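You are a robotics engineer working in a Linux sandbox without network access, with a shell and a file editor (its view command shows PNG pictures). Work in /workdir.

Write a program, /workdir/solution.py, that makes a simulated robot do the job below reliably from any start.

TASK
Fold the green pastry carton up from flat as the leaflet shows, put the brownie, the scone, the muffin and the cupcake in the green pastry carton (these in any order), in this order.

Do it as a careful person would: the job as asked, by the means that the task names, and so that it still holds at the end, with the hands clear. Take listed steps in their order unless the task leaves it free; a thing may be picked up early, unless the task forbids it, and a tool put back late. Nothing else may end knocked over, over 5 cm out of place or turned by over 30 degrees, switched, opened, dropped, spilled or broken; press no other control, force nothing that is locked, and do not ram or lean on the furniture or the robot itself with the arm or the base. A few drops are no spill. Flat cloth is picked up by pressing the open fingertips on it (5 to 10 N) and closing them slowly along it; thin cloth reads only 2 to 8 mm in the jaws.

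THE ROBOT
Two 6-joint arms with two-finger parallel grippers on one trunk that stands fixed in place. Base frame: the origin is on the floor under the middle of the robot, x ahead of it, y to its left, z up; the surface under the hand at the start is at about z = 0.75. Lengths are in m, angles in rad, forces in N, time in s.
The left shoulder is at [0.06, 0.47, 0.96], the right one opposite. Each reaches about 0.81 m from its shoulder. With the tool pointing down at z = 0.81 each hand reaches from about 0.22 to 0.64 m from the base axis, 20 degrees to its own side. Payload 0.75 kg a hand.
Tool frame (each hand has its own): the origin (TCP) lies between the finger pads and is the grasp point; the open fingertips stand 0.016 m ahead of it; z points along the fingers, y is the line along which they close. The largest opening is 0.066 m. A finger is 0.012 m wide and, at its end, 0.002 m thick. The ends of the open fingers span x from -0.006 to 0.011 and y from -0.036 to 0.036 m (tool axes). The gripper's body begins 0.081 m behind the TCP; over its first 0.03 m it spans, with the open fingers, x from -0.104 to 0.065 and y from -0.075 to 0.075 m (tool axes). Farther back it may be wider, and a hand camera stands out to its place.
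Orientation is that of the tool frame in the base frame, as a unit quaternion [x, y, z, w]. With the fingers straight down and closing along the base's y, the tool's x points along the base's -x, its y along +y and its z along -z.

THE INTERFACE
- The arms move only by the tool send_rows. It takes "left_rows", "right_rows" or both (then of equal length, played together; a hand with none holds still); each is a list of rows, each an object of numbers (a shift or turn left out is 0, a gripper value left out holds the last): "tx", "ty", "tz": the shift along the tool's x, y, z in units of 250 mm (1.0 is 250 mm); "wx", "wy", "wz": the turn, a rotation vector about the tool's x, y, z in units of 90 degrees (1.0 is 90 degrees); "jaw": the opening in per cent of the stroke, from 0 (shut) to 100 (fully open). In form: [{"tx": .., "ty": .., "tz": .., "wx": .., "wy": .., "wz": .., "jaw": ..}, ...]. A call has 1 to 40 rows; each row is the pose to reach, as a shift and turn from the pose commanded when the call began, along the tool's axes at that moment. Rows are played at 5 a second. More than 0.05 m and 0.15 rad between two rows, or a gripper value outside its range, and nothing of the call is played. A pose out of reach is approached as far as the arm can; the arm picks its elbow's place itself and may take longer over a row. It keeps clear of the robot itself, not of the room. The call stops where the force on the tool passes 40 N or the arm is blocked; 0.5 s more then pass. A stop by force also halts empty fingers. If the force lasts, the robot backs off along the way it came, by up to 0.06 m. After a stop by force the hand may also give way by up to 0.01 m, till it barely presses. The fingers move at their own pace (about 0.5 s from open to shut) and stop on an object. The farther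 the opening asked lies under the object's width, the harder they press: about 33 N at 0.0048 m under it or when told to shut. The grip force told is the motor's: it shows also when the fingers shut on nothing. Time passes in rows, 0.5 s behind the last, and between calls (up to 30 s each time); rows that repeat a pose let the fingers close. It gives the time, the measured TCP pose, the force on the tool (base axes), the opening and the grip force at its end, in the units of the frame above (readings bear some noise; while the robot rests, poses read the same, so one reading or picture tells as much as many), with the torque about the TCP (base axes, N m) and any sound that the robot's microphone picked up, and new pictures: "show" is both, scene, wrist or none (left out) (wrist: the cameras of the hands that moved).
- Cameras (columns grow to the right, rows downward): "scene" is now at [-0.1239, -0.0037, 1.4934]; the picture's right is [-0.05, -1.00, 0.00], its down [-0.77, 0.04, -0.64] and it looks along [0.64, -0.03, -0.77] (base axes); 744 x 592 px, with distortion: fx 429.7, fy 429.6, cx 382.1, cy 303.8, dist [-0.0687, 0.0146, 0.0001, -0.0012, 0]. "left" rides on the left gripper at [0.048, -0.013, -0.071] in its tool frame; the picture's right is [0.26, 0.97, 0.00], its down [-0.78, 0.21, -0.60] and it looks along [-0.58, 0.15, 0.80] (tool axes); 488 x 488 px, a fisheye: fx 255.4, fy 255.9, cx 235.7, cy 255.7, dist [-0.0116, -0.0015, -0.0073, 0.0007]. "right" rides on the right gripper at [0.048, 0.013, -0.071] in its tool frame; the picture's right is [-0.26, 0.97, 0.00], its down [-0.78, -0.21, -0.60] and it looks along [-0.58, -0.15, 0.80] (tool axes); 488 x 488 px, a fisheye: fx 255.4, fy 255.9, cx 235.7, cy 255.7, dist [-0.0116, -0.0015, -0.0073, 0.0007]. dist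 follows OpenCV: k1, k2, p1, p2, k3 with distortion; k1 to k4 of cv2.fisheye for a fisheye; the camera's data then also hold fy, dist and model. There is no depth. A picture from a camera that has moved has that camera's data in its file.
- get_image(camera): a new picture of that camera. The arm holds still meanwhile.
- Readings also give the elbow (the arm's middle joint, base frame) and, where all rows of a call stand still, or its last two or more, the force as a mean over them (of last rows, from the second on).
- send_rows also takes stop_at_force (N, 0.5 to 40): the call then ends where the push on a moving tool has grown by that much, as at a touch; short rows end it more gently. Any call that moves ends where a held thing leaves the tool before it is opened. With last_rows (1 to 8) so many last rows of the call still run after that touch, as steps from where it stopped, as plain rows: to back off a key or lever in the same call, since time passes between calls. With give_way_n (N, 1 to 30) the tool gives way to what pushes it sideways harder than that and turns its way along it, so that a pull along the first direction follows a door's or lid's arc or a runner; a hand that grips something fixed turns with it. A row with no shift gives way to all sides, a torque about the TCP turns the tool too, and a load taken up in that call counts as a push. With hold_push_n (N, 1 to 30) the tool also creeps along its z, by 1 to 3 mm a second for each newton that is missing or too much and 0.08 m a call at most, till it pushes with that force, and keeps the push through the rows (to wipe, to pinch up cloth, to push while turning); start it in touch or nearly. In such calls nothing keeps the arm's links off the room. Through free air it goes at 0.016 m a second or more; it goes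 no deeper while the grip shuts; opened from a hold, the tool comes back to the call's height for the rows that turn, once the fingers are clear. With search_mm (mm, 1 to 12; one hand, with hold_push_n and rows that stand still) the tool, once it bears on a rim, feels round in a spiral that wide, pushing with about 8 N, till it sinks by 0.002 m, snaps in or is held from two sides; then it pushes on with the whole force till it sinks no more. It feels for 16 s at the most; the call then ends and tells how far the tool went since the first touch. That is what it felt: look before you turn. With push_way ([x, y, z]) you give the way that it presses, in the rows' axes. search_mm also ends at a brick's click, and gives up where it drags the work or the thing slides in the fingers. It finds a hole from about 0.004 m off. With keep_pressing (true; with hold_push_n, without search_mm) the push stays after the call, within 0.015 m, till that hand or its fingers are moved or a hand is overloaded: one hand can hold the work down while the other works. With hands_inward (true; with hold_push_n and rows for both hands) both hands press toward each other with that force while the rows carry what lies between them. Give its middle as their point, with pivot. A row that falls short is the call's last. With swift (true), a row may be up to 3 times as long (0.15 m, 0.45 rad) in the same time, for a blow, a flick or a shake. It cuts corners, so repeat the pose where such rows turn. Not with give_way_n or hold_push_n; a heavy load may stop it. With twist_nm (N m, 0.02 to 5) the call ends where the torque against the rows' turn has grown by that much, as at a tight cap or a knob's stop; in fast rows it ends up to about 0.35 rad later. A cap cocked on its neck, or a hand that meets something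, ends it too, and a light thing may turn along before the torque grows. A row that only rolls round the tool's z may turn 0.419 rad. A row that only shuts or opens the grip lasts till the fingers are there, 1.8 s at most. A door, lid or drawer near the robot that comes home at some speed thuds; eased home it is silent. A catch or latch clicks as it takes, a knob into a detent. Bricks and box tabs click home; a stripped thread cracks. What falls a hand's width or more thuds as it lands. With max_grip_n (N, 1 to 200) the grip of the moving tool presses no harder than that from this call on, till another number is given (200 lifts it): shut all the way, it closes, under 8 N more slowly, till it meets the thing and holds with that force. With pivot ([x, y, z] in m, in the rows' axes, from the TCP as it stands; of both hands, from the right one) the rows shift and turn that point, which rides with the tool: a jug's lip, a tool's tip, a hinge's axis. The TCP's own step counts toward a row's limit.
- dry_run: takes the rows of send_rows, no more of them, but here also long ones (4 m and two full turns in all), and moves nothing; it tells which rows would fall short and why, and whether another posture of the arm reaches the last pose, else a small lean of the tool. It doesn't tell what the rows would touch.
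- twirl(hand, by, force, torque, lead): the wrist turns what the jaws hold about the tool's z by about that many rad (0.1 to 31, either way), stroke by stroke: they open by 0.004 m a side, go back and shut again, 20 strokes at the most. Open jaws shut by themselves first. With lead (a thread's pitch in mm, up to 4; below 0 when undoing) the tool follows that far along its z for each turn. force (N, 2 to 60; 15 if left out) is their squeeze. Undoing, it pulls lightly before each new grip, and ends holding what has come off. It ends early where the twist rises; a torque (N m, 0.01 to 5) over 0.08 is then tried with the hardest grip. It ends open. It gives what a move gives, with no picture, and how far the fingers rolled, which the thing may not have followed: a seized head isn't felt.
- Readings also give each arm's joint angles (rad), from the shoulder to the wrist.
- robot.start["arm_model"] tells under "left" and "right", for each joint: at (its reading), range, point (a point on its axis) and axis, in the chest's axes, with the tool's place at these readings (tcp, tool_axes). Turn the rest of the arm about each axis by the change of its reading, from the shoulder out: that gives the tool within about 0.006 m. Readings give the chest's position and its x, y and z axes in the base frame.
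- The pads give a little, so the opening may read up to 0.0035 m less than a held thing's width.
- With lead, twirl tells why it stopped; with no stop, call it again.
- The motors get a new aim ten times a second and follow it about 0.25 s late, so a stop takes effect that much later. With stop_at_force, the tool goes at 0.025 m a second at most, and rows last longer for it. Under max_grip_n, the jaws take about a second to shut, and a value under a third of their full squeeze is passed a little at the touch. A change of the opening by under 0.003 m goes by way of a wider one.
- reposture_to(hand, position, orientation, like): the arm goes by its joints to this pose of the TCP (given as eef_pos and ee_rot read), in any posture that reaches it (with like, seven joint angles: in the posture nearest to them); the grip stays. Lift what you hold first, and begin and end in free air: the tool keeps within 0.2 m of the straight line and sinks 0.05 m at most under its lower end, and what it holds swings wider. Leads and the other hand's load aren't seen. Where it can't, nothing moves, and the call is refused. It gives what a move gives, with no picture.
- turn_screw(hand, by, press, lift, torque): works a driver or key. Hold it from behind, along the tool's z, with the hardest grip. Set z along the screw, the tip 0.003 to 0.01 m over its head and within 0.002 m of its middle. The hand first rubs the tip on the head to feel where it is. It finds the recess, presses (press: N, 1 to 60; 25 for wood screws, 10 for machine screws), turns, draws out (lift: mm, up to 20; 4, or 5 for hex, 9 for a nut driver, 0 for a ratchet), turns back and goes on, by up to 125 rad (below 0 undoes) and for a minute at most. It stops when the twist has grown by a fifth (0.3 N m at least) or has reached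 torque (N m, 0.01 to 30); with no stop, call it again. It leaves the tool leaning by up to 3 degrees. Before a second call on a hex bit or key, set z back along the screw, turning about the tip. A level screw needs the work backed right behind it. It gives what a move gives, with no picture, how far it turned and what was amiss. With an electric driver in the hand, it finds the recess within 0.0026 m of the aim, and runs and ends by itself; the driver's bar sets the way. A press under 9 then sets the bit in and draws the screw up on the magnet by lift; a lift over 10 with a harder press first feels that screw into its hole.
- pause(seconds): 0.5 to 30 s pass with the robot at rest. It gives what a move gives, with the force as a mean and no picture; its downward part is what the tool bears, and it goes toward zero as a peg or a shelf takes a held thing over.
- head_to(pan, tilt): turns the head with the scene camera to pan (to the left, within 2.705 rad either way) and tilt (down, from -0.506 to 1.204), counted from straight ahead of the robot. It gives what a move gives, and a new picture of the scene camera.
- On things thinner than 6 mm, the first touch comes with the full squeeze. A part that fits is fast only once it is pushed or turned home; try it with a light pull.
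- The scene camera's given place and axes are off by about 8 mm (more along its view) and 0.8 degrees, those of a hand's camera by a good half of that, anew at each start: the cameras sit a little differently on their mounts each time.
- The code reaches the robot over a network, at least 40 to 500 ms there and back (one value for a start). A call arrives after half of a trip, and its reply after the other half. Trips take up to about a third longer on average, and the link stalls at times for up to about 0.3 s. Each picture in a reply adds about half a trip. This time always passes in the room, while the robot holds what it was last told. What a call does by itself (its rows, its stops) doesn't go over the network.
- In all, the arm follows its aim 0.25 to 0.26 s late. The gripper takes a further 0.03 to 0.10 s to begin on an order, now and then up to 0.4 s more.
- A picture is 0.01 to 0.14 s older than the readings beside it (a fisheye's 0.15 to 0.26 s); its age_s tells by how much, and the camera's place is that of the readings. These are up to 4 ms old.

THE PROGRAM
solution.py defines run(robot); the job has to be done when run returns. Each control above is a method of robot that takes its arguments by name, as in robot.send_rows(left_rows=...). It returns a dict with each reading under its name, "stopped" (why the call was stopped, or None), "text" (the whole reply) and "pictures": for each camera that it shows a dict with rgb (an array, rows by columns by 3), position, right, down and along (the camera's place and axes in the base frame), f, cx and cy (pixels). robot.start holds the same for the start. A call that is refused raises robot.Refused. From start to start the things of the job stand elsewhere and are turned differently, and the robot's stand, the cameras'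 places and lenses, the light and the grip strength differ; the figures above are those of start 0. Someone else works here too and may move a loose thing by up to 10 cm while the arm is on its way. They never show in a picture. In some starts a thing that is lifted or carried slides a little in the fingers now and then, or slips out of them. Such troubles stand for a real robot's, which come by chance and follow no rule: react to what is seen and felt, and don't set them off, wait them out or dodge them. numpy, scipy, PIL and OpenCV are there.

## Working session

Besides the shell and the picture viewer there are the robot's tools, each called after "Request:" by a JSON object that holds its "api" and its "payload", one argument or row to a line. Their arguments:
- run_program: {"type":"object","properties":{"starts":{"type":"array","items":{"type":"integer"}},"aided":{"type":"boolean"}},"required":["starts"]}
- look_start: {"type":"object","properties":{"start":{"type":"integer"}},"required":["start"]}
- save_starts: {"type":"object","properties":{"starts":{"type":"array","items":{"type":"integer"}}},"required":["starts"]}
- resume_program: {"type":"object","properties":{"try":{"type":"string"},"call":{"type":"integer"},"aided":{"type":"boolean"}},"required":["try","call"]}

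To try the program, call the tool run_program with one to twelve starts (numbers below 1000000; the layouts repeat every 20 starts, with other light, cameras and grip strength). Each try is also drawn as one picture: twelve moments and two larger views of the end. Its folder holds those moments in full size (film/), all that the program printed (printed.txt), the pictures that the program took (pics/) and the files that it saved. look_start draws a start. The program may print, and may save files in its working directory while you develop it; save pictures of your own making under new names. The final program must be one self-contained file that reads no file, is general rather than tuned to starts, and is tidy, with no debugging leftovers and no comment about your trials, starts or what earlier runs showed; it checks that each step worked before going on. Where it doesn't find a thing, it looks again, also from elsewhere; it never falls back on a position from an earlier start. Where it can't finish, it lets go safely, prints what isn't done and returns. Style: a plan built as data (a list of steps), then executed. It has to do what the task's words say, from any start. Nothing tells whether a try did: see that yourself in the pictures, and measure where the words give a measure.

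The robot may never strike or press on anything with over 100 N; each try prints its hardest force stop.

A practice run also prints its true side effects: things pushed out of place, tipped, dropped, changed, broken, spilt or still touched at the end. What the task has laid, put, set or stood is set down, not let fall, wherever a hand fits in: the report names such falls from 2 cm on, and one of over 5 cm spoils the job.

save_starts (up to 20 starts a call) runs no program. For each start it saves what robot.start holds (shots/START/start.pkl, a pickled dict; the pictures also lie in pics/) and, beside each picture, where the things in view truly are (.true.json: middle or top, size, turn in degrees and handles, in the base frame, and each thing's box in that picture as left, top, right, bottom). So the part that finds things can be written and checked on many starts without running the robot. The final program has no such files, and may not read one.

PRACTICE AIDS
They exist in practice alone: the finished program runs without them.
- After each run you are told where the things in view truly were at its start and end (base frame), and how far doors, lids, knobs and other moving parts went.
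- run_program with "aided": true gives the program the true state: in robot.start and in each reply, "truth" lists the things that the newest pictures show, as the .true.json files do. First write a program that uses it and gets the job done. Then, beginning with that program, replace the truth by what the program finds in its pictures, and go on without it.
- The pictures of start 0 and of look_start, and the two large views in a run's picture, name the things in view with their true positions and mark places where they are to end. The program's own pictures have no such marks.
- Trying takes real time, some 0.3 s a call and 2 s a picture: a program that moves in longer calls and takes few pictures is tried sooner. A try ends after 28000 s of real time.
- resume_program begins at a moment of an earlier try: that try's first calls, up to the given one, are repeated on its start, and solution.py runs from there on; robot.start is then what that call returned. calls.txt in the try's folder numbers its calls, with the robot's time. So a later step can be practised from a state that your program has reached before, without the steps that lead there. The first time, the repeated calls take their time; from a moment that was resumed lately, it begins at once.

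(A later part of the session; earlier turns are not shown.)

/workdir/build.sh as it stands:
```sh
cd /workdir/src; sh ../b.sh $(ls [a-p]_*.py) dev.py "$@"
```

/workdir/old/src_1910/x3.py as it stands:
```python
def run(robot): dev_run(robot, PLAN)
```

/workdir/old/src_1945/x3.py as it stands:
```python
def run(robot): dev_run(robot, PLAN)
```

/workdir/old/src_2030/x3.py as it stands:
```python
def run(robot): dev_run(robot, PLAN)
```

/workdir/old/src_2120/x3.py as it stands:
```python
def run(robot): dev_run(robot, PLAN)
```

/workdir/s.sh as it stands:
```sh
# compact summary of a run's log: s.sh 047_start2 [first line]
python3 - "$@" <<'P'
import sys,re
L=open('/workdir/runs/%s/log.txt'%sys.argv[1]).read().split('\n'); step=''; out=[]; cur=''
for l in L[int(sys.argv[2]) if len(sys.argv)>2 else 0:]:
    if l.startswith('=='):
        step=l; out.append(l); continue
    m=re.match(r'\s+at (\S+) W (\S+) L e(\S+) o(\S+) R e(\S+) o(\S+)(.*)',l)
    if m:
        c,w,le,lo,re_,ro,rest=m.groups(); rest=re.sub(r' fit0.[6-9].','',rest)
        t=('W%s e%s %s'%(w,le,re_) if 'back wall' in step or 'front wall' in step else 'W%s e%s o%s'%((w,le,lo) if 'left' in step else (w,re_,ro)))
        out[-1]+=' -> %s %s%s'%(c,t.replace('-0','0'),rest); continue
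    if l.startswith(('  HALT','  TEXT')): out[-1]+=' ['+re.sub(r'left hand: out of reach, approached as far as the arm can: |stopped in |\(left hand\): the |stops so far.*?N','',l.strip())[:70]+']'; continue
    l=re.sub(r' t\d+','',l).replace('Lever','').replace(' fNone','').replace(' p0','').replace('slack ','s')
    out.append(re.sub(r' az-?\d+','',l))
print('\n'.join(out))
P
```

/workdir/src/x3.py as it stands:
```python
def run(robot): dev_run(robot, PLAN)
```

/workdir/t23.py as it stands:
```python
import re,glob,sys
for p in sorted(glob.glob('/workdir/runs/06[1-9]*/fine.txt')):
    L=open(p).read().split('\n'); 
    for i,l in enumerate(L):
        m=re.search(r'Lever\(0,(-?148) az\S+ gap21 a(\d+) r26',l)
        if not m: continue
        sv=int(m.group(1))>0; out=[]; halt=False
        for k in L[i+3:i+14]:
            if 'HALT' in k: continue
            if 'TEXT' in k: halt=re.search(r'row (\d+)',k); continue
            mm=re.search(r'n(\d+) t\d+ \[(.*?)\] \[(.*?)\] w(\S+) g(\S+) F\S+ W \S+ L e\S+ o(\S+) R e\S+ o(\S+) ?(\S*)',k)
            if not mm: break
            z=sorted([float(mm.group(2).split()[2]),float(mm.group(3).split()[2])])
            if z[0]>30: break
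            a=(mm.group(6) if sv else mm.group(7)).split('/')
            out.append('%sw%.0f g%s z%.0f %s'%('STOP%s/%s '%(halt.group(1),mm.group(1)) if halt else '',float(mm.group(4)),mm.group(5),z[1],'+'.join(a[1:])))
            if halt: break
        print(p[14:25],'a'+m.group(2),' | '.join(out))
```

Request:
{"api": "run_program", "payload": {
  "starts": [33,38,29,22],
  "aided": true
}}

```text
start 33: the program ran to its end; ended at 201 s after 95 calls; force stops 1, the hardest at 49 N; side effects: none; picture: runs/065_start33/film.png
truly, at the start (base frame, m): green pastry carton middle [0.306, 0.214, 0.751], turned -74.0 degrees; brownie middle [0.38, -0.105, 0.767], turned -9.0 degrees; green pastry carton inside top [0.31, 0.215, 0.752], turned -74.0 degrees; scone middle [0.366, -0.194, 0.77], turned 1.0 degrees; muffin middle [0.277, -0.18, 0.776], turned 6.0 degrees; cupcake middle [0.291, -0.091, 0.78], turned -4.0 degrees; steel platter middle [0.329, -0.143, 0.755], turned -9.0 degrees; green pastry carton right outer wall middle [0.34, 0.096, 0.751], turned to 0.0 degrees (shut 90.0, open 0.0); green pastry carton right wall top middle [0.346, 0.074, 0.751], turned to 0.0 degrees (shut 90.0, open 0.0); green pastry carton right inner wall middle [0.352, 0.052, 0.751], turned to 0.0 degrees (shut 90.0, open 0.0); green pastry carton right front ear middle [0.263, 0.072, 0.751], turned to 0.0 degrees (shut 90.0, open 0.0); green pastry carton right back ear middle [0.418, 0.116, 0.751], turned to 0.0 degrees (shut 90.0, open 0.0); green pastry carton front wall middle [0.227, 0.191, 0.751], turned to 0.0 degrees (shut 90.0, open 0.0); green pastry carton back wall middle [0.385, 0.236, 0.751], turned to 0.0 degrees (shut 90.0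, open 0.0); order card middle [0.5, 0.15, 0.75], turned -88.0 degrees; sponge middle [0.53, -0.22, 0.766]
truly, at the end (base frame, m): green pastry carton middle [0.308, 0.225, 0.751], turned -73.0 degrees; brownie middle [0.38, -0.105, 0.767], turned -9.0 degrees; green pastry carton inside top [0.312, 0.226, 0.752], turned -73.0 degrees; scone middle [0.366, -0.194, 0.77], turned 1.0 degrees; muffin middle [0.277, -0.18, 0.776], turned 6.0 degrees; cupcake middle [0.291, -0.091, 0.78], turned -4.0 degrees; green pastry carton left inner wall middle [0.266, 0.364, 0.776], turned to 33.5 degrees (shut 90.0, open 0.0); green pastry carton left outer wall middle [0.273, 0.342, 0.751], turned to -0.0 degrees (shut 90.0, open 0.0); green pastry carton left wall top middle [0.266, 0.363, 0.753], turned to 57.4 degrees (shut 90.0, open 0.0); green pastry carton left back ear middle [0.349, 0.368, 0.751], turned to 0.2 degrees (shut 90.0, open 0.0); green pastry carton left front ear middle [0.195, 0.321, 0.751], turned to 0.2 degrees (shut 90.0, open 0.0); green pastry carton back wall middle [0.386, 0.249, 0.751], turned to 0.1 degrees (shut 90.0, open 0.0); green pastry carton front wall middle [0.229, 0.201, 0.751], turned to 0.2 degrees (shut 90.0, open 0.0); green pastry carton right outer wall middle [0.343, 0.108, 0.751], turned to -0.0 degrees (shut 90.0, open 0.0); open cake box middle [0.528, 0.305, 0.784], turned -94.0 degrees; green pastry carton right inner wall middle [0.35, 0.085, 0.775], turned to 32.8 degrees (shut 90.0, open 0.0)
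truly, parts that move: green pastry carton right outer wall turns from 90 (shut) to 0 (open) degrees: 0 at the start, -0.2 to 0.1 on the way, -0 at the end; green pastry carton right wall top turns from 90 (shut) to 0 (open) degrees: 0 at the start, 0 to 110.7 on the way, 54.7 at the end; green pastry carton right inner wall turns from 90 (shut) to 0 (open) degrees: 0 at the start, -0.3 to 79.1 on the way, 32.8 at the end; green pastry carton right front ear turns from 90 (shut) to 0 (open) degrees: 0 at the start, 0 to 0.4 on the way, 0.4 at the end; green pastry carton right back ear turns from 90 (shut) to 0 (open) degrees: 0 at the start, 0 to 0.3 on the way, 0.3 at the end; green pastry carton front wall turns from 90 (shut) to 0 (open) degrees: 0 at the start, 0 to 0.2 on the way, 0.2 at the end; green pastry carton back wall turns from 90 (shut) to 0 (open) degrees: 0 at the start, 0 to 0.1 on the way, 0.1 at the end; green pastry carton left outer wall turns from 90 (shut) to 0 (open) degrees: 0 at the start, -0.2 to 0 on the way, -0 at the end

start 38: the program ran to its end; ended at 198 s after 88 calls; force stops 0; side effects: none; picture: runs/065_start38/film.png
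truly, at the start (base frame, m): green pastry carton middle [0.44, 0.194, 0.751], turned -98.0 degrees; brownie middle [0.457, -0.173, 0.767], turned -91.0 degrees; green pastry carton inside top [0.444, 0.194, 0.752], turned -98.0 degrees; scone middle [0.367, -0.171, 0.77], turned -81.0 degrees; muffin middle [0.369, -0.081, 0.776], turned -76.0 degrees; cupcake middle [0.459, -0.083, 0.78], turned -86.0 degrees; green pastry carton front wall middle [0.359, 0.206, 0.751], turned to 0.0 degrees (shut 90.0, open 0.0); steel platter middle [0.413, -0.127, 0.755], turned -91.0 degrees; green pastry carton right front ear middle [0.342, 0.082, 0.751], turned to 0.0 degrees (shut 90.0, open 0.0); green pastry carton left front ear middle [0.378, 0.329, 0.751], turned to 0.0 degrees (shut 90.0, open 0.0); green pastry carton right outer wall middle [0.422, 0.074, 0.751], turned to 0.0 degrees (shut 90.0, open 0.0); green pastry carton left outer wall middle [0.457, 0.315, 0.751], turned to 0.0 degrees (shut 90.0, open 0.0); green pastry carton back wall middle [0.521, 0.183, 0.751], turned to 0.0 degrees (shut 90.0, open 0.0); green pastry carton right wall top middle [0.419, 0.05, 0.751], turned to 0.0 degrees (shut 90.0, open 0.0); green pastry carton left wall top middle [0.461, 0.338, 0.751], turned to 0.0 degrees (shut 90.0, open 0.0); green pastry carton right inner wall middle [0.416, 0.028, 0.751], turned to 0.0 degrees (shut 90.0, open 0.0)
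truly, at the end (base frame, m): green pastry carton middle [0.443, 0.194, 0.751], turned -98.0 degrees; brownie middle [0.457, -0.173, 0.767], turned -91.0 degrees; green pastry carton inside top [0.447, 0.193, 0.752], turned -98.0 degrees; scone middle [0.367, -0.171, 0.77], turned -81.0 degrees; muffin middle [0.369, -0.081, 0.776], turned -76.0 degrees; cupcake middle [0.459, -0.083, 0.78], turned -86.0 degrees; green pastry carton left inner wall middle [0.464, 0.338, 0.776], turned to 33.0 degrees (shut 90.0, open 0.0); green pastry carton left outer wall middle [0.46, 0.315, 0.751], turned to -0.0 degrees (shut 90.0, open 0.0); green pastry carton left wall top middle [0.464, 0.337, 0.753], turned to 55.5 degrees (shut 90.0, open 0.0); green pastry carton left back ear middle [0.541, 0.306, 0.751], turned to 0.1 degrees (shut 90.0, open 0.0); green pastry carton left front ear middle [0.381, 0.329, 0.751], turned to 0.2 degrees (shut 90.0, open 0.0); green pastry carton back wall middle [0.524, 0.182, 0.751], turned to 0.1 degrees (shut 90.0, open 0.0); green pastry carton front wall middle [0.362, 0.206, 0.751], turned to 0.1 degrees (shut 90.0, open 0.0); open cake box middle [0.628, 0.205, 0.784], turned -94.0 degrees; open cake box middle [0.624, 0.46, 0.784], turned -87.0 degrees; green pastry carton right outer wall middle [0.425, 0.073, 0.751], turned to -0.0 degrees (shut 90.0, open 0.0)
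truly, parts that move: green pastry carton front wall turns from 90 (shut) to 0 (open) degrees: 0 at the start, 0 to 0.2 on the way, 0.1 at the end; green pastry carton right front ear turns from 90 (shut) to 0 (open) degrees: 0 at the start, 0 to 0.2 on the way, 0.2 at the end; green pastry carton left front ear turns from 90 (shut) to 0 (open) degrees: 0 at the start, 0 to 0.2 on the way, 0.2 at the end; green pastry carton right outer wall turns from 90 (shut) to 0 (open) degrees: 0 at the start, -0.2 to 0 on the way, -0 at the end; green pastry carton left outer wall turns from 90 (shut) to 0 (open) degrees: 0 at the start, -0.2 to 0 on the way, -0 at the end; green pastry carton back wall turns from 90 (shut) to 0 (open) degrees: 0 at the start, 0 to 0.1 on the way, 0.1 at the end; green pastry carton right wall top turns from 90 (shut) to 0 (open) degrees: 0 at the start, 0 to 112.4 on the way, 55.4 at the end; green pastry carton left wall top turns from 90 (shut) to 0 (open) degrees: 0 at the start, 0 to 104.4 on the way, 55.5 at the end

start 29: the program ran to its end; ended at 202 s after 87 calls; force stops 1, the hardest at 45 N; side effects: none; picture: runs/065_start29/film.png
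truly, at the start (base frame, m): green pastry carton middle [0.332, 0.152, 0.751], turned -111.0 degrees; brownie middle [0.373, -0.294, 0.767], turned -99.0 degrees; green pastry carton inside top [0.336, 0.15, 0.752], turned -111.0 degrees; scone middle [0.284, -0.28, 0.77], turned -89.0 degrees; muffin middle [0.298, -0.191, 0.776], turned -84.0 degrees; cupcake middle [0.387, -0.205, 0.78], turned -94.0 degrees; steel platter middle [0.336, -0.242, 0.755], turned -99.0 degrees; green pastry carton right outer wall middle [0.288, 0.038, 0.751], turned to 0.0 degrees (shut 90.0, open 0.0); green pastry carton right back ear middle [0.362, 0.006, 0.751], turned to 0.0 degrees (shut 90.0, open 0.0); green pastry carton back wall middle [0.409, 0.122, 0.751], turned to 0.0 degrees (shut 90.0, open 0.0); green pastry carton right wall top middle [0.28, 0.016, 0.751], turned to 0.0 degrees (shut 90.0, open 0.0); green pastry carton right inner wall middle [0.271, -0.005, 0.751], turned to 0.0 degrees (shut 90.0, open 0.0); green pastry carton right front ear middle [0.212, 0.065, 0.751], turned to 0.0 degrees (shut 90.0, open 0.0); green pastry carton front wall middle [0.256, 0.181, 0.751], turned to 0.0 degrees (shut 90.0, open 0.0); open cake box middle [0.528, 0.105, 0.784], turned -94.0 degrees; ink pad middle [0.499, -0.205, 0.757], turned -90.0 degrees
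truly, at the end (base frame, m): green pastry carton middle [0.313, 0.102, 0.751], turned -111.0 degrees; brownie middle [0.373, -0.294, 0.767], turned -99.0 degrees; green pastry carton inside top [0.317, 0.101, 0.752], turned -111.0 degrees; scone middle [0.284, -0.28, 0.77], turned -89.0 degrees; muffin middle [0.298, -0.191, 0.776], turned -84.0 degrees; cupcake middle [0.387, -0.205, 0.78], turned -94.0 degrees; green pastry carton left inner wall middle [0.364, 0.238, 0.776], turned to 33.9 degrees (shut 90.0, open 0.0); green pastry carton left outer wall middle [0.356, 0.216, 0.751], turned to -0.0 degrees (shut 90.0, open 0.0); green pastry carton left wall top middle [0.364, 0.237, 0.753], turned to 55.5 degrees (shut 90.0, open 0.0); green pastry carton left back ear middle [0.432, 0.19, 0.751], turned to 0.2 degrees (shut 90.0, open 0.0); green pastry carton left front ear middle [0.282, 0.247, 0.751], turned to 0.2 degrees (shut 90.0, open 0.0); green pastry carton back wall middle [0.39, 0.073, 0.751], turned to 0.2 degrees (shut 90.0, open 0.0); green pastry carton front wall middle [0.236, 0.131, 0.751], turned to 0.3 degrees (shut 90.0, open 0.0); open cake box middle [0.528, 0.105, 0.784], turned -94.0 degrees; green pastry carton right outer wall middle [0.27, -0.012, 0.751], turned to 0.1 degrees (shut 90.0, open 0.0); open cake box middle [0.526, 0.361, 0.784], turned -87.0 degrees
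truly, parts that move: green pastry carton right outer wall turns from 90 (shut) to 0 (open) degrees: 0 at the start, -0.2 to 0.2 on the way, 0.1 at the end; green pastry carton right back ear turns from 90 (shut) to 0 (open) degrees: 0 at the start, 0 to 0.2 on the way, 0.2 at the end; green pastry carton back wall turns from 90 (shut) to 0 (open) degrees: 0 at the start, 0 to 0.2 on the way, 0.2 at the end; green pastry carton right wall top turns from 90 (shut) to 0 (open) degrees: 0 at the start, 0 to 123.7 on the way, 61.4 at the end; green pastry carton right inner wall turns from 90 (shut) to 0 (open) degrees: 0 at the start, -0.1 to 76.4 on the way, 26.6 at the end; green pastry carton right front ear turns from 90 (shut) to 0 (open) degrees: 0 at the start, 0 to 0.2 on the way, 0.2 at the end; green pastry carton front wall turns from 90 (shut) to 0 (open) degrees: 0 at the start, 0 to 0.4 on the way, 0.3 at the end; green pastry carton left outer wall turns from 90 (shut) to 0 (open) degrees: 0 at the start, -0.2 to 0.1 on the way, -0 at the end

start 22: the program ran to its end; ended at 230 s after 108 calls; force stops 1, the hardest at 47 N; side effects: none; picture: runs/065_start22/film.png
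truly, at the start (base frame, m): green pastry carton middle [0.285, 0.171, 0.751], turned -86.0 degrees; brownie middle [0.352, -0.206, 0.767], turned -102.0 degrees; green pastry carton inside top [0.289, 0.171, 0.752], turned -86.0 degrees; scone middle [0.264, -0.187, 0.77], turned -92.0 degrees; muffin middle [0.284, -0.099, 0.776], turned -87.0 degrees; cupcake middle [0.372, -0.118, 0.78], turned -97.0 degrees; steel platter middle [0.318, -0.153, 0.755], turned -102.0 degrees; ink pad middle [0.499, -0.155, 0.757], turned -90.0 degrees; marker pen middle [0.53, -0.27, 0.759], turned -2.0 degrees; green pastry carton back wall middle [0.367, 0.177, 0.751], turned to 0.0 degrees (shut 90.0, open 0.0); green pastry carton right inner wall middle [0.297, 0.003, 0.751], turned to 0.0 degrees (shut 90.0, open 0.0); green pastry carton right outer wall middle [0.294, 0.049, 0.751], turned to 0.0 degrees (shut 90.0, open 0.0); green pastry carton right back ear middle [0.374, 0.052, 0.751], turned to 0.0 degrees (shut 90.0, open 0.0); ink pad lid middle [0.571, -0.155, 0.752], turned to 180.0 degrees (shut 0.0, open 180.0); green pastry carton right wall top middle [0.296, 0.026, 0.751], turned to 0.0 degrees (shut 90.0, open 0.0); order card middle [0.5, 0.0, 0.75], turned -88.0 degrees
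truly, at the end (base frame, m): green pastry carton middle [0.302, 0.116, 0.751], turned -85.0 degrees; brownie middle [0.353, -0.209, 0.767], turned -101.0 degrees; green pastry carton inside top [0.306, 0.117, 0.752], turned -85.0 degrees; scone middle [0.265, -0.191, 0.77], turned -91.0 degrees; muffin middle [0.283, -0.103, 0.776], turned -86.0 degrees; cupcake middle [0.371, -0.121, 0.78], turned -96.0 degrees; green pastry carton left inner wall middle [0.29, 0.261, 0.776], turned to 33.8 degrees (shut 90.0, open 0.0); green pastry carton left outer wall middle [0.292, 0.238, 0.751], turned to -0.0 degrees (shut 90.0, open 0.0); green pastry carton left wall top middle [0.29, 0.26, 0.753], turned to 56.6 degrees (shut 90.0, open 0.0); green pastry carton left front ear middle [0.211, 0.234, 0.751], turned to 0.3 degrees (shut 90.0, open 0.0); green pastry carton left back ear middle [0.372, 0.247, 0.751], turned to 0.3 degrees (shut 90.0, open 0.0); green pastry carton front wall middle [0.22, 0.109, 0.751], turned to 0.2 degrees (shut 90.0, open 0.0); green pastry carton back wall middle [0.383, 0.123, 0.751], turned to 0.3 degrees (shut 90.0, open 0.0); green pastry carton right outer wall middle [0.312, -0.005, 0.751], turned to 0.2 degrees (shut 90.0, open 0.0); open cake box middle [0.528, 0.155, 0.784], turned -94.0 degrees; green pastry carton right inner wall middle [0.314, -0.03, 0.776], turned to 33.6 degrees (shut 90.0, open 0.0)
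truly, parts that move: green pastry carton back wall turns from 90 (shut) to 0 (open) degrees: 0 at the start, 0 to 0.3 on the way, 0.3 at the end; green pastry carton right inner wall turns from 90 (shut) to 0 (open) degrees: 0 at the start, -0.5 to 77.1 on the way, 33.6 at the end; green pastry carton right outer wall turns from 90 (shut) to 0 (open) degrees: 0 at the start, -0.1 to 0.3 on the way, 0.2 at the end; green pastry carton right back ear turns from 90 (shut) to 0 (open) degrees: 0 at the start, 0 to 0.3 on the way, 0.3 at the end; ink pad lid turns from 0 (shut) to 180 (open) degrees: 180 at the start, 180 to 180 on the way, 180 at the end; green pastry carton right wall top turns from 90 (shut) to 0 (open) degrees: 0 at the start, 0 to 111.5 on the way, 54.4 at the end; green pastry carton front wall turns from 90 (shut) to 0 (open) degrees: 0 at the start, 0 to 0.2 on the way, 0.2 at the end; green pastry carton right front ear turns from 90 (shut) to 0 (open) degrees: 0 at the start, 0 to 0.3 on the way, 0.3 at the end
```

```bash
cd /workdir; for s in 33 38 29 22; do sh s.sh 065_start$s | tail -n +5 | cut -c1-150; done; sed -i 's/06\[1-9\]/065/' t23.py; python3 t23.py
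```

```text
== crease the right inner wall #13 t30 real 48 -> 308,218,16 W0/0 e0/0 o0/0/0 
 #14 (0,-148 gap21 a0 r36) s8 -> 308,218,16 W0/0 e0/0 o0/1/0 
 #20 (0,-148 gap21 a0 r36) s7 -> 308,222,16 W0/0 e0/0 o0/4/15 
 #27 (0,-148 gap21 a19 r26) s21 -> 308,224,16 W0/0 e0/0 o0/4/18 
 #34 (0,-148 gap21 a22 r26) s21 -> 307,226,16 W0/0 e0/0 o0/4/19 
 #41 (0,-148 gap21 a24 r26) s19 -> 306,229,16 W0/0 e0/0 o0/4/24 
 #48 (0,-148 gap21 a28 r26) s19 -> 307,232,17 W0/0 e0/0 o0/5/38 
 #55 (0,-148 gap27 a43 r18) s40 -> 307,234,17 W0/0 e0/0 o0/55/33 
== crease the left inner wall #63 t136 real 202 -> 307,234,17 W0/0 e0/0 o0/0/0 
 #64 (0,148 gap21 a-0 r36) s22 -> 307,234,17 W0/0 e0/0 o0/1/-1 
 #70 (0,148 gap21 a0 r36) s21 [HALT row 2 force on the tool passed i] -> 309,234,17 W0/0 e0/0 o0/1/24 
 #80 (0,148 gap21 a26 r26) s23 -> 309,233,17 W0/0 e0/0 o0/1/39 
 #87 (0,148 gap27 a41 r18) s25 -> 309,230,17 W0/0 e0/0 o0/57/34 
end #95 real 287

== crease the right inner wall #15 t34 real 53 -> 453,214,-6 W0/0 e0/0 o0/0/0 
 #16 (0,-148 gap21 a0 r36) s23 -> 454,215,-6 W0/0 e0/0 o0/4/18 
 #24 (0,-148 gap21 a22 r26) s24 -> 454,220,-6 W0/0 e0/0 o0/4/36 
 #31 (0,-148 gap27 a40 r18) s36 -> 457,225,-7 W0/0 e0/0 o0/55/34 
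== crease the left inner wall #39 t90 real 133 -> 457,225,-7 W0/0 e0/0 o0/0/0 
 #40 (0,148 gap21 a0 r36) s16 -> 457,223,-7 W0/0 e0/0 o0/1/0 
 #46 (0,148 gap21 a0 r36) s18 -> 457,222,-7 W0/0 e0/0 o0/1/1 
 #52 (0,148 gap21 a2 r36) s18 -> 459,222,-6 W0/0 e0/0 o0/1/18 
 #59 (0,148 gap21 a19 r26) s19 -> 459,222,-6 W0/0 e0/0 o0/1/20 
 #66 (0,148 gap21 a21 r26) s19 -> 459,221,-6 W0/0 e0/0 o0/1/24 
 #73 (0,148 gap21 a25 r26) s20 -> 457,217,-6 W0/0 e0/0 o0/1/40 
 #80 (0,148 gap27 a41 r18) s30 -> 456,214,-6 W0/0 e0/0 o0/56/33 
end #88 real 280

== crease the right inner wall #13 t33 real 50 -> 338,156,-21 W0/0 e0/0 o0/0/0 
 #14 (0,-148 gap21 a0 r36) s36 -> 339,158,-21 W0/0 e0/0 o0/1/0 
 #21 (0,-148 gap21 a0 r36) s38 -> 343,161,-22 W0/0 e0/0 o0/5/20 
 #28 (0,-148 gap21 a25 r26) s38 -> 346,165,-22 W0/0 e0/0 o0/4/37 
 #35 (0,-148 gap27 a41 r18) s44 -> 350,169,-22 W0/0 e0/0 o0/62/27 
== crease the left inner wall #44 t104 real 155 -> 350,169,-22 W0/0 e0/0 o0/0/0 
 #45 Drag(310,113,-22 ) s70 -> 317,118,-23 W0/0 e0/0 o0/0/0 
 #49 (0,148 gap21 a0 r36) s13 -> 316,118,-23 W0/0 e0/0 o0/1/0 
 #55 (0,148 gap21 a0 r36) s13 [HALT row 2 force on the tool passed i] -> 321,113,-20 W0/0 e0/0 o0/1/18 
 #65 (0,148 gap21 a19 r26) s15 -> 322,112,-20 W0/0 e0/0 o0/1/23 
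 #72 (0,148 gap21 a24 r26) s16 -> 321,109,-21 W0/0 e0/0 o0/1/38 
 #79 (0,148 gap27 a39 r18) s25 -> 319,106,-21 W0/0 e0/0 o0/56/34 
end #87 real 287

== crease the right inner wall #13 t29 real 47 -> 271,165,3 W0/0 e0/0 o0/0/0 
 #14 (0,-148 gap21 a0 r36) s7 -> 269,168,3 W0/0 e0/0 o0/1/0 
 #21 (0,-148 gap21 a0 r36) s11 -> 269,170,4 W0/0 e0/0 o0/1/0 
 #27 (0,-148 gap21 a0 r36) s13 -> 269,170,4 W0/0 e0/0 o0/2/1 
 #33 (0,-148 gap21 a0 r36) s12 -> 270,174,3 W0/0 e0/0 o0/2/0 
 #39 (0,-148 gap21 a2 r36) s14 -> 271,180,3 W0/0 e0/0 o0/5/15 
 #46 (0,-148 gap21 a20 r26) s22 -> 271,182,3 W0/0 e0/0 o0/5/19 
 #53 (0,-148 gap21 a24 r26) s25 -> 270,184,3 W0/0 e0/0 o0/5/37 
 #60 (0,-148 gap27 a42 r18) s35 -> 273,187,3 W0/0 e0/0 o0/55/34 
== crease the left inner wall #68 t149 real 222 -> 273,187,3 W0/0 e0/0 o0/0/0 
 #69 Drag(273,123,3 ) s56 -> 280,130,3 W0/0 e0/0 o0/0/0 
 #73 Drag(280,122,3 ) s62 -> 284,118,3 W0/0 e0/0 o0/0/0 
 #77 (0,148 gap21 a0 r36) s9 -> 285,118,4 W0/0 e0/0 o0/1/0 
 #83 (0,148 gap21 a0 r36) s9 [HALT row 2 force on the tool passed i] -> 288,116,5 W0/0 e0/0 o0/1/23 
 #93 (0,148 gap21 a25 r26) s12 -> 287,114,5 W0/0 e0/0 o0/1/34 
 #100 (0,148 gap27 a36 r18) s19 -> 287,110,4 W0/0 e0/0 o0/57/34 
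end #108 real 336

065_start22 a20 w58 g6 z4 5+16 | w55 g6 z14 9+30 | w50 g4 z23 11+46
065_start22 a24 w58 g7 z3 4+20 | w54 g6 z14 9+34 | w32 g0 z15 16+77
065_start22 a25 w56 g8 z3 0+25 | w53 g6 z14 2+42 | w43 g5 z20 -0+73
065_start29 a25 w58 g7 z4 4+21 | w50 g5 z12 8+45 | w32 g0 z14 15+76
065_start29 a19 w57 g6 z3 1+19 | w55 g3 z14 5+32 | w51 g4 z23 3+53
065_start29 a24 w56 g4 z4 1+23 | w52 g5 z15 3+41 | w32 g0 z15 11+78
065_start33 a19 w58 g7 z3 5+16 | w56 g4 z14 10+29 | w52 g4 z24 12+46
065_start33 a22 w58 g7 z4 4+19 | w56 g3 z14 9+32 | w51 g2 z23 13+48
065_start33 a24 w58 g4 z3 4+19 | w55 g3 z14 8+34 | w49 g5 z23 8+55
065_start33 a28 w58 g4 z3 4+24 | w54 g4 z15 8+39 | w32 g0 z15 15+79
065_start33 a26 w57 g7 z4 0+26 | w54 g6 z14 3+42 | w35 g0 z16 10+79
065_start38 a22 w59 g4 z4 4+18 | w55 g4 z14 7+33 | w32 g0 z13 15+76
065_start38 a19 w57 g6 z4 1+18 | w55 g5 z15 2+34 | w51 g4 z23 5+48
065_start38 a21 w56 g4 z4 1+21 | w54 g4 z14 3+36 | w50 g5 z22 3+55
065_start38 a25 w56 g7 z4 1+24 | w49 g7 z13 2+50 | w30 g0 z14 11+82
```

```bash
cd /workdir; sh build.sh x3.py; mkdir -p old/src_2220; cp src/*.py old/src_2220/
```

```text
(no output)
```

Request:
{"api": "run_program", "payload": {
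  "starts": [31,33,20,28],
  "aided": true
}}

```text
start 31: the program ran to its end; ended at 1281 s after 494 calls; force stops 5, the hardest at 46 N; side effects: none; picture: runs/066_start31/film.png
truly, at the start (base frame, m): green pastry carton middle [0.314, 0.277, 0.751], turned -113.0 degrees; brownie middle [0.38, -0.107, 0.767], turned -92.0 degrees; green pastry carton inside top [0.318, 0.275, 0.752], turned -113.0 degrees; scone middle [0.29, -0.103, 0.77], turned -82.0 degrees; muffin middle [0.294, -0.013, 0.776], turned -77.0 degrees; cupcake middle [0.384, -0.017, 0.78], turned -87.0 degrees; steel platter middle [0.337, -0.06, 0.755], turned -92.0 degrees; ink pad middle [0.499, -0.055, 0.757], turned -90.0 degrees; green pastry carton right back ear middle [0.34, 0.13, 0.751], turned to 0.0 degrees (shut 90.0, open 0.0); green pastry carton right inner wall middle [0.249, 0.122, 0.751], turned to 0.0 degrees (shut 90.0, open 0.0); order card middle [0.5, 0.1, 0.75], turned -88.0 degrees; green pastry carton right wall top middle [0.258, 0.143, 0.751], turned to 0.0 degrees (shut 90.0, open 0.0); marker pen middle [0.53, -0.17, 0.759], turned -2.0 degrees; green pastry carton left outer wall middle [0.361, 0.389, 0.751], turned to 0.0 degrees (shut 90.0, open 0.0); green pastry carton back wall middle [0.39, 0.245, 0.751], turned to 0.0 degrees (shut 90.0, open 0.0); green pastry carton front wall middle [0.238, 0.308, 0.751], turned to 0.0 degrees (shut 90.0, open 0.0)
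truly, at the end (base frame, m): green pastry carton middle [0.284, 0.153, 0.751], turned -89.0 degrees; brownie middle [0.38, -0.107, 0.767], turned -92.0 degrees; green pastry carton inside top [0.288, 0.153, 0.752], turned -89.0 degrees; scone middle [0.29, -0.103, 0.77], turned -82.0 degrees; muffin middle [0.294, -0.013, 0.776], turned -77.0 degrees; cupcake middle [0.384, -0.017, 0.78], turned -87.0 degrees; pastry carton leaflet middle [0.321, 0.742, 0.883], turned -95.0 degrees; open cake box middle [0.524, 0.51, 0.784], turned -87.0 degrees; green pastry carton left wall top middle [0.283, 0.252, 0.793], turned to 88.1 degrees (shut 90.0, open 0.0); green pastry carton left inner wall middle [0.283, 0.249, 0.773], turned to 92.1 degrees (shut 90.0, open 0.0); sponge middle [0.53, -0.27, 0.766]; left open cake box left dust flap middle [0.643, 0.594, 0.804], turned to 61.6 degrees (shut 89.0, open 0.0); left open cake box lid middle [0.638, 0.516, 0.787], turned to -120.0 degrees (shut 90.0, open -25.0); left open cake box right dust flap middle [0.651, 0.437, 0.804], turned to 57.6 degrees (shut 89.0, open 0.0); open cake box middle [0.529, 0.255, 0.784], turned -94.0 degrees; desk fan vanes middle [0.743, 0.36, 1.015], turned to 0.0 degrees (shut 0.0, open 180.0)
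truly, parts that move: green pastry carton right back ear turns from 90 (shut) to 0 (open) degrees: 0 at the start, -25.9 to 155.4 on the way, 89.5 at the end; green pastry carton right inner wall turns from 90 (shut) to 0 (open) degrees: 0 at the start, -0.3 to 101.7 on the way, 92.8 at the end; green pastry carton right wall top turns from 90 (shut) to 0 (open) degrees: 0 at the start, -0.1 to 120.9 on the way, 87.5 at the end; green pastry carton left outer wall turns from 90 (shut) to 0 (open) degrees: 0 at the start, -6.1 to 120.9 on the way, 89.4 at the end; green pastry carton back wall turns from 90 (shut) to 0 (open) degrees: 0 at the start, 0 to 152.8 on the way, 88.2 at the end; green pastry carton front wall turns from 90 (shut) to 0 (open) degrees: 0 at the start, 0 to 152.3 on the way, 86.9 at the end; green pastry carton left wall top turns from 90 (shut) to 0 (open) degrees: 0 at the start, -0.6 to 108.7 on the way, 88.1 at the end; green pastry carton left back ear turns from 90 (shut) to 0 (open) degrees: 0 at the start, -26.4 to 157.3 on the way, 89.5 at the end

start 33: the program ran to its end; ended at 1146 s after 498 calls; force stops 3, the hardest at 47 N; side effects: none; picture: runs/066_start33/film.png
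truly, at the start (base frame, m): green pastry carton middle [0.306, 0.214, 0.751], turned -74.0 degrees; brownie middle [0.38, -0.105, 0.767], turned -9.0 degrees; green pastry carton inside top [0.31, 0.215, 0.752], turned -74.0 degrees; scone middle [0.366, -0.194, 0.77], turned 1.0 degrees; muffin middle [0.277, -0.18, 0.776], turned 6.0 degrees; cupcake middle [0.291, -0.091, 0.78], turned -4.0 degrees; steel platter middle [0.329, -0.143, 0.755], turned -9.0 degrees; green pastry carton right outer wall middle [0.34, 0.096, 0.751], turned to 0.0 degrees (shut 90.0, open 0.0); green pastry carton right wall top middle [0.346, 0.074, 0.751], turned to 0.0 degrees (shut 90.0, open 0.0); green pastry carton right inner wall middle [0.352, 0.052, 0.751], turned to 0.0 degrees (shut 90.0, open 0.0); green pastry carton right front ear middle [0.263, 0.072, 0.751], turned to 0.0 degrees (shut 90.0, open 0.0); green pastry carton right back ear middle [0.418, 0.116, 0.751], turned to 0.0 degrees (shut 90.0, open 0.0); green pastry carton front wall middle [0.227, 0.191, 0.751], turned to 0.0 degrees (shut 90.0, open 0.0); green pastry carton back wall middle [0.385, 0.236, 0.751], turned to 0.0 degrees (shut 90.0, open 0.0); order card middle [0.5, 0.15, 0.75], turned -88.0 degrees; sponge middle [0.53, -0.22, 0.766]
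truly, at the end (base frame, m): green pastry carton middle [0.284, 0.077, 0.751], turned -90.0 degrees; brownie middle [0.313, 0.034, 0.765], turned 0.0 degrees; green pastry carton inside top [0.288, 0.077, 0.752], turned -90.0 degrees; scone middle [0.257, 0.034, 0.768], turned -38.0 degrees; muffin middle [0.315, 0.12, 0.774], turned 77.0 degrees; cupcake middle [0.272, 0.121, 0.778], turned 67.0 degrees; pastry carton leaflet middle [0.314, 0.77, 0.883], turned -88.0 degrees; open cake box middle [0.524, 0.56, 0.784], turned -87.0 degrees; open cake box middle [0.537, 0.303, 0.784], turned -95.0 degrees; left open cake box right dust flap middle [0.651, 0.487, 0.804], turned to 57.6 degrees (shut 89.0, open 0.0); left open cake box lid middle [0.638, 0.566, 0.787], turned to -120.0 degrees (shut 90.0, open -25.0); left open cake box left dust flap middle [0.643, 0.644, 0.804], turned to 61.6 degrees (shut 89.0, open 0.0); desk fan vanes middle [0.743, 0.41, 1.015], turned to 0.0 degrees (shut 0.0, open 180.0); green pastry carton left wall top middle [0.284, 0.176, 0.793], turned to 89.3 degrees (shut 90.0, open 0.0); right open cake box left dust flap middle [0.669, 0.371, 0.812], turned to 61.2 degrees (shut 89.0, open 0.0); green pastry carton left outer wall middle [0.284, 0.178, 0.772], turned to 89.3 degrees (shut 90.0, open 0.0)
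truly, parts that move: green pastry carton right outer wall turns from 90 (shut) to 0 (open) degrees: 0 at the start, -0.2 to 118 on the way, 89.4 at the end; green pastry carton right wall top turns from 90 (shut) to 0 (open) degrees: 0 at the start, 0 to 111.6 on the way, 88.4 at the end; green pastry carton right inner wall turns from 90 (shut) to 0 (open) degrees: 0 at the start, -0.5 to 107.9 on the way, 92.1 at the end; green pastry carton right front ear turns from 90 (shut) to 0 (open) degrees: 0 at the start, -31.4 to 153.2 on the way, 89.5 at the end; green pastry carton right back ear turns from 90 (shut) to 0 (open) degrees: 0 at the start, -28.6 to 155.8 on the way, 89.5 at the end; green pastry carton front wall turns from 90 (shut) to 0 (open) degrees: 0 at the start, 0 to 151.5 on the way, 85.9 at the end; green pastry carton back wall turns from 90 (shut) to 0 (open) degrees: 0 at the start, 0 to 152.5 on the way, 89.2 at the end; green pastry carton left outer wall turns from 90 (shut) to 0 (open) degrees: 0 at the start, -3.5 to 120.2 on the way, 89.3 at the end

start 20: the program ran to its end; ended at 1143 s after 473 calls; force stops 3, the hardest at 45 N; side effects: none; picture: runs/066_start20/film.png
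truly, at the start (base frame, m): green pastry carton middle [0.287, 0.125, 0.751], turned -83.0 degrees; brownie middle [0.364, -0.296, 0.767], turned -105.0 degrees; green pastry carton inside top [0.291, 0.126, 0.752], turned -83.0 degrees; scone middle [0.276, -0.274, 0.77], turned -95.0 degrees; muffin middle [0.299, -0.187, 0.776], turned -90.0 degrees; cupcake middle [0.386, -0.209, 0.78], turned -100.0 degrees; sponge middle [0.53, -0.32, 0.766]; steel platter middle [0.331, -0.241, 0.755], turned -105.0 degrees; marker pen middle [0.53, -0.22, 0.759], turned -2.0 degrees; green pastry carton right outer wall middle [0.303, 0.004, 0.751], turned to 0.0 degrees (shut 90.0, open 0.0); green pastry carton right wall top middle [0.306, -0.019, 0.751], turned to 0.0 degrees (shut 90.0, open 0.0); green pastry carton right front ear middle [0.223, -0.008, 0.751], turned to 0.0 degrees (shut 90.0, open 0.0); green pastry carton front wall middle [0.206, 0.115, 0.751], turned to 0.0 degrees (shut 90.0, open 0.0); green pastry carton right inner wall middle [0.308, -0.041, 0.751], turned to 0.0 degrees (shut 90.0, open 0.0); green pastry carton right back ear middle [0.383, 0.012, 0.751], turned to 0.0 degrees (shut 90.0, open 0.0); green pastry carton back wall middle [0.369, 0.136, 0.751], turned to 0.0 degrees (shut 90.0, open 0.0)
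truly, at the end (base frame, m): green pastry carton middle [0.28, -0.02, 0.751], turned -92.0 degrees; brownie middle [0.316, 0.018, 0.765], turned 178.0 degrees; green pastry carton inside top [0.284, -0.02, 0.752], turned -92.0 degrees; scone middle [0.257, 0.021, 0.768], turned -146.0 degrees; muffin middle [0.312, -0.065, 0.774], turned -130.0 degrees; cupcake middle [0.254, -0.061, 0.778], turned -145.0 degrees; pastry carton leaflet middle [0.334, 0.653, 0.883], turned -88.0 degrees; open cake box middle [0.524, 0.46, 0.784], turned -87.0 degrees; sponge middle [0.53, -0.32, 0.766]; steel platter middle [0.331, -0.241, 0.755], turned -105.0 degrees; left open cake box left dust flap middle [0.643, 0.545, 0.804], turned to 61.6 degrees (shut 89.0, open 0.0); left open cake box lid middle [0.637, 0.466, 0.787], turned to -120.0 degrees (shut 90.0, open -25.0); left open cake box right dust flap middle [0.651, 0.387, 0.804], turned to 57.6 degrees (shut 89.0, open 0.0)
truly, parts that move: green pastry carton right outer wall turns from 90 (shut) to 0 (open) degrees: 0 at the start, -0.2 to 112.8 on the way, 89.4 at the end; green pastry carton right wall top turns from 90 (shut) to 0 (open) degrees: 0 at the start, -0.1 to 108.5 on the way, 88.2 at the end; green pastry carton right front ear turns from 90 (shut) to 0 (open) degrees: 0 at the start, -45 to 149.3 on the way, 89.5 at the end; green pastry carton front wall turns from 90 (shut) to 0 (open) degrees: 0 at the start, 0 to 154.9 on the way, 85.5 at the end; green pastry carton right inner wall turns from 90 (shut) to 0 (open) degrees: 0 at the start, -0.1 to 106 on the way, 92.2 at the end; green pastry carton right back ear turns from 90 (shut) to 0 (open) degrees: 0 at the start, -30 to 149 on the way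, 89.5 at the end; green pastry carton back wall turns from 90 (shut) to 0 (open) degrees: 0 at the start, 0 to 152.7 on the way, 88.7 at the end; green pastry carton left outer wall turns from 90 (shut) to 0 (open) degrees: 0 at the start, -7.9 to 103.9 on the way, 89.3 at the end

start 28: the program ran to its end; ended at 1163 s after 488 calls; force stops 2, the hardest at 40 N; side effects: none; picture: runs/066_start28/film.png
truly, at the start (base frame, m): green pastry carton middle [0.44, 0.225, 0.751], turned -85.0 degrees; brownie middle [0.459, -0.153, 0.767], turned -88.0 degrees; green pastry carton inside top [0.444, 0.225, 0.752], turned -85.0 degrees; scone middle [0.369, -0.155, 0.77], turned -78.0 degrees; muffin middle [0.366, -0.065, 0.776], turned -73.0 degrees; cupcake middle [0.456, -0.063, 0.78], turned -83.0 degrees; green pastry carton front wall middle [0.358, 0.218, 0.751], turned to 0.0 degrees (shut 90.0, open 0.0); green pastry carton right front ear middle [0.37, 0.094, 0.751], turned to 0.0 degrees (shut 90.0, open 0.0); green pastry carton right outer wall middle [0.45, 0.103, 0.751], turned to 0.0 degrees (shut 90.0, open 0.0); green pastry carton right wall top middle [0.452, 0.08, 0.751], turned to 0.0 degrees (shut 90.0, open 0.0); green pastry carton left front ear middle [0.35, 0.343, 0.751], turned to 0.0 degrees (shut 90.0, open 0.0); green pastry carton back wall middle [0.522, 0.231, 0.751], turned to 0.0 degrees (shut 90.0, open 0.0); green pastry carton left outer wall middle [0.431, 0.346, 0.751], turned to 0.0 degrees (shut 90.0, open 0.0); green pastry carton right inner wall middle [0.453, 0.057, 0.751], turned to 0.0 degrees (shut 90.0, open 0.0); steel platter middle [0.413, -0.109, 0.755], turned -88.0 degrees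; green pastry carton left wall top middle [0.429, 0.37, 0.751], turned to 0.0 degrees (shut 90.0, open 0.0)
truly, at the end (base frame, m): green pastry carton middle [0.354, 0.099, 0.751], turned -90.0 degrees; brownie middle [0.328, 0.058, 0.765], turned -89.0 degrees; green pastry carton inside top [0.358, 0.099, 0.752], turned -90.0 degrees; scone middle [0.384, 0.055, 0.768], turned -93.0 degrees; muffin middle [0.328, 0.14, 0.774], turned 136.0 degrees; cupcake middle [0.384, 0.141, 0.778], turned -12.0 degrees; pastry carton leaflet middle [0.41, 0.647, 0.883], turned -90.0 degrees; open cake box middle [0.624, 0.46, 0.784], turned -87.0 degrees; green pastry carton left wall top middle [0.353, 0.198, 0.793], turned to 89.3 degrees (shut 90.0, open 0.0); sponge middle [0.63, -0.32, 0.766]; green pastry carton left outer wall middle [0.353, 0.2, 0.772], turned to 89.3 degrees (shut 90.0, open 0.0); green pastry carton left inner wall middle [0.353, 0.195, 0.772], turned to 89.7 degrees (shut 90.0, open 0.0); green pastry carton left back ear middle [0.39, 0.198, 0.773], turned to 89.5 degrees (shut 90.0, open 0.0)
truly, parts that move: green pastry carton front wall turns from 90 (shut) to 0 (open) degrees: 0 at the start, 0 to 153.1 on the way, 89.2 at the end; green pastry carton right front ear turns from 90 (shut) to 0 (open) degrees: 0 at the start, -32.2 to 143.2 on the way, 89.5 at the end; green pastry carton right outer wall turns from 90 (shut) to 0 (open) degrees: 0 at the start, -0.1 to 115.1 on the way, 89.4 at the end; green pastry carton right wall top turns from 90 (shut) to 0 (open) degrees: 0 at the start, 0 to 107.8 on the way, 88.3 at the end; green pastry carton left front ear turns from 90 (shut) to 0 (open) degrees: 0 at the start, -32.3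 to 154.7 on the way, 89.5 at the end; green pastry carton back wall turns from 90 (shut) to 0 (open) degrees: 0 at the start, 0 to 151.8 on the way, 85.3 at the end; green pastry carton left outer wall turns from 90 (shut) to 0 (open) degrees: 0 at the start, -5 to 121 on the way, 89.3 at the end; green pastry carton right inner wall turns from 90 (shut) to 0 (open) degrees: 0 at the start, 0 to 106.3 on the way, 92 at the end
```

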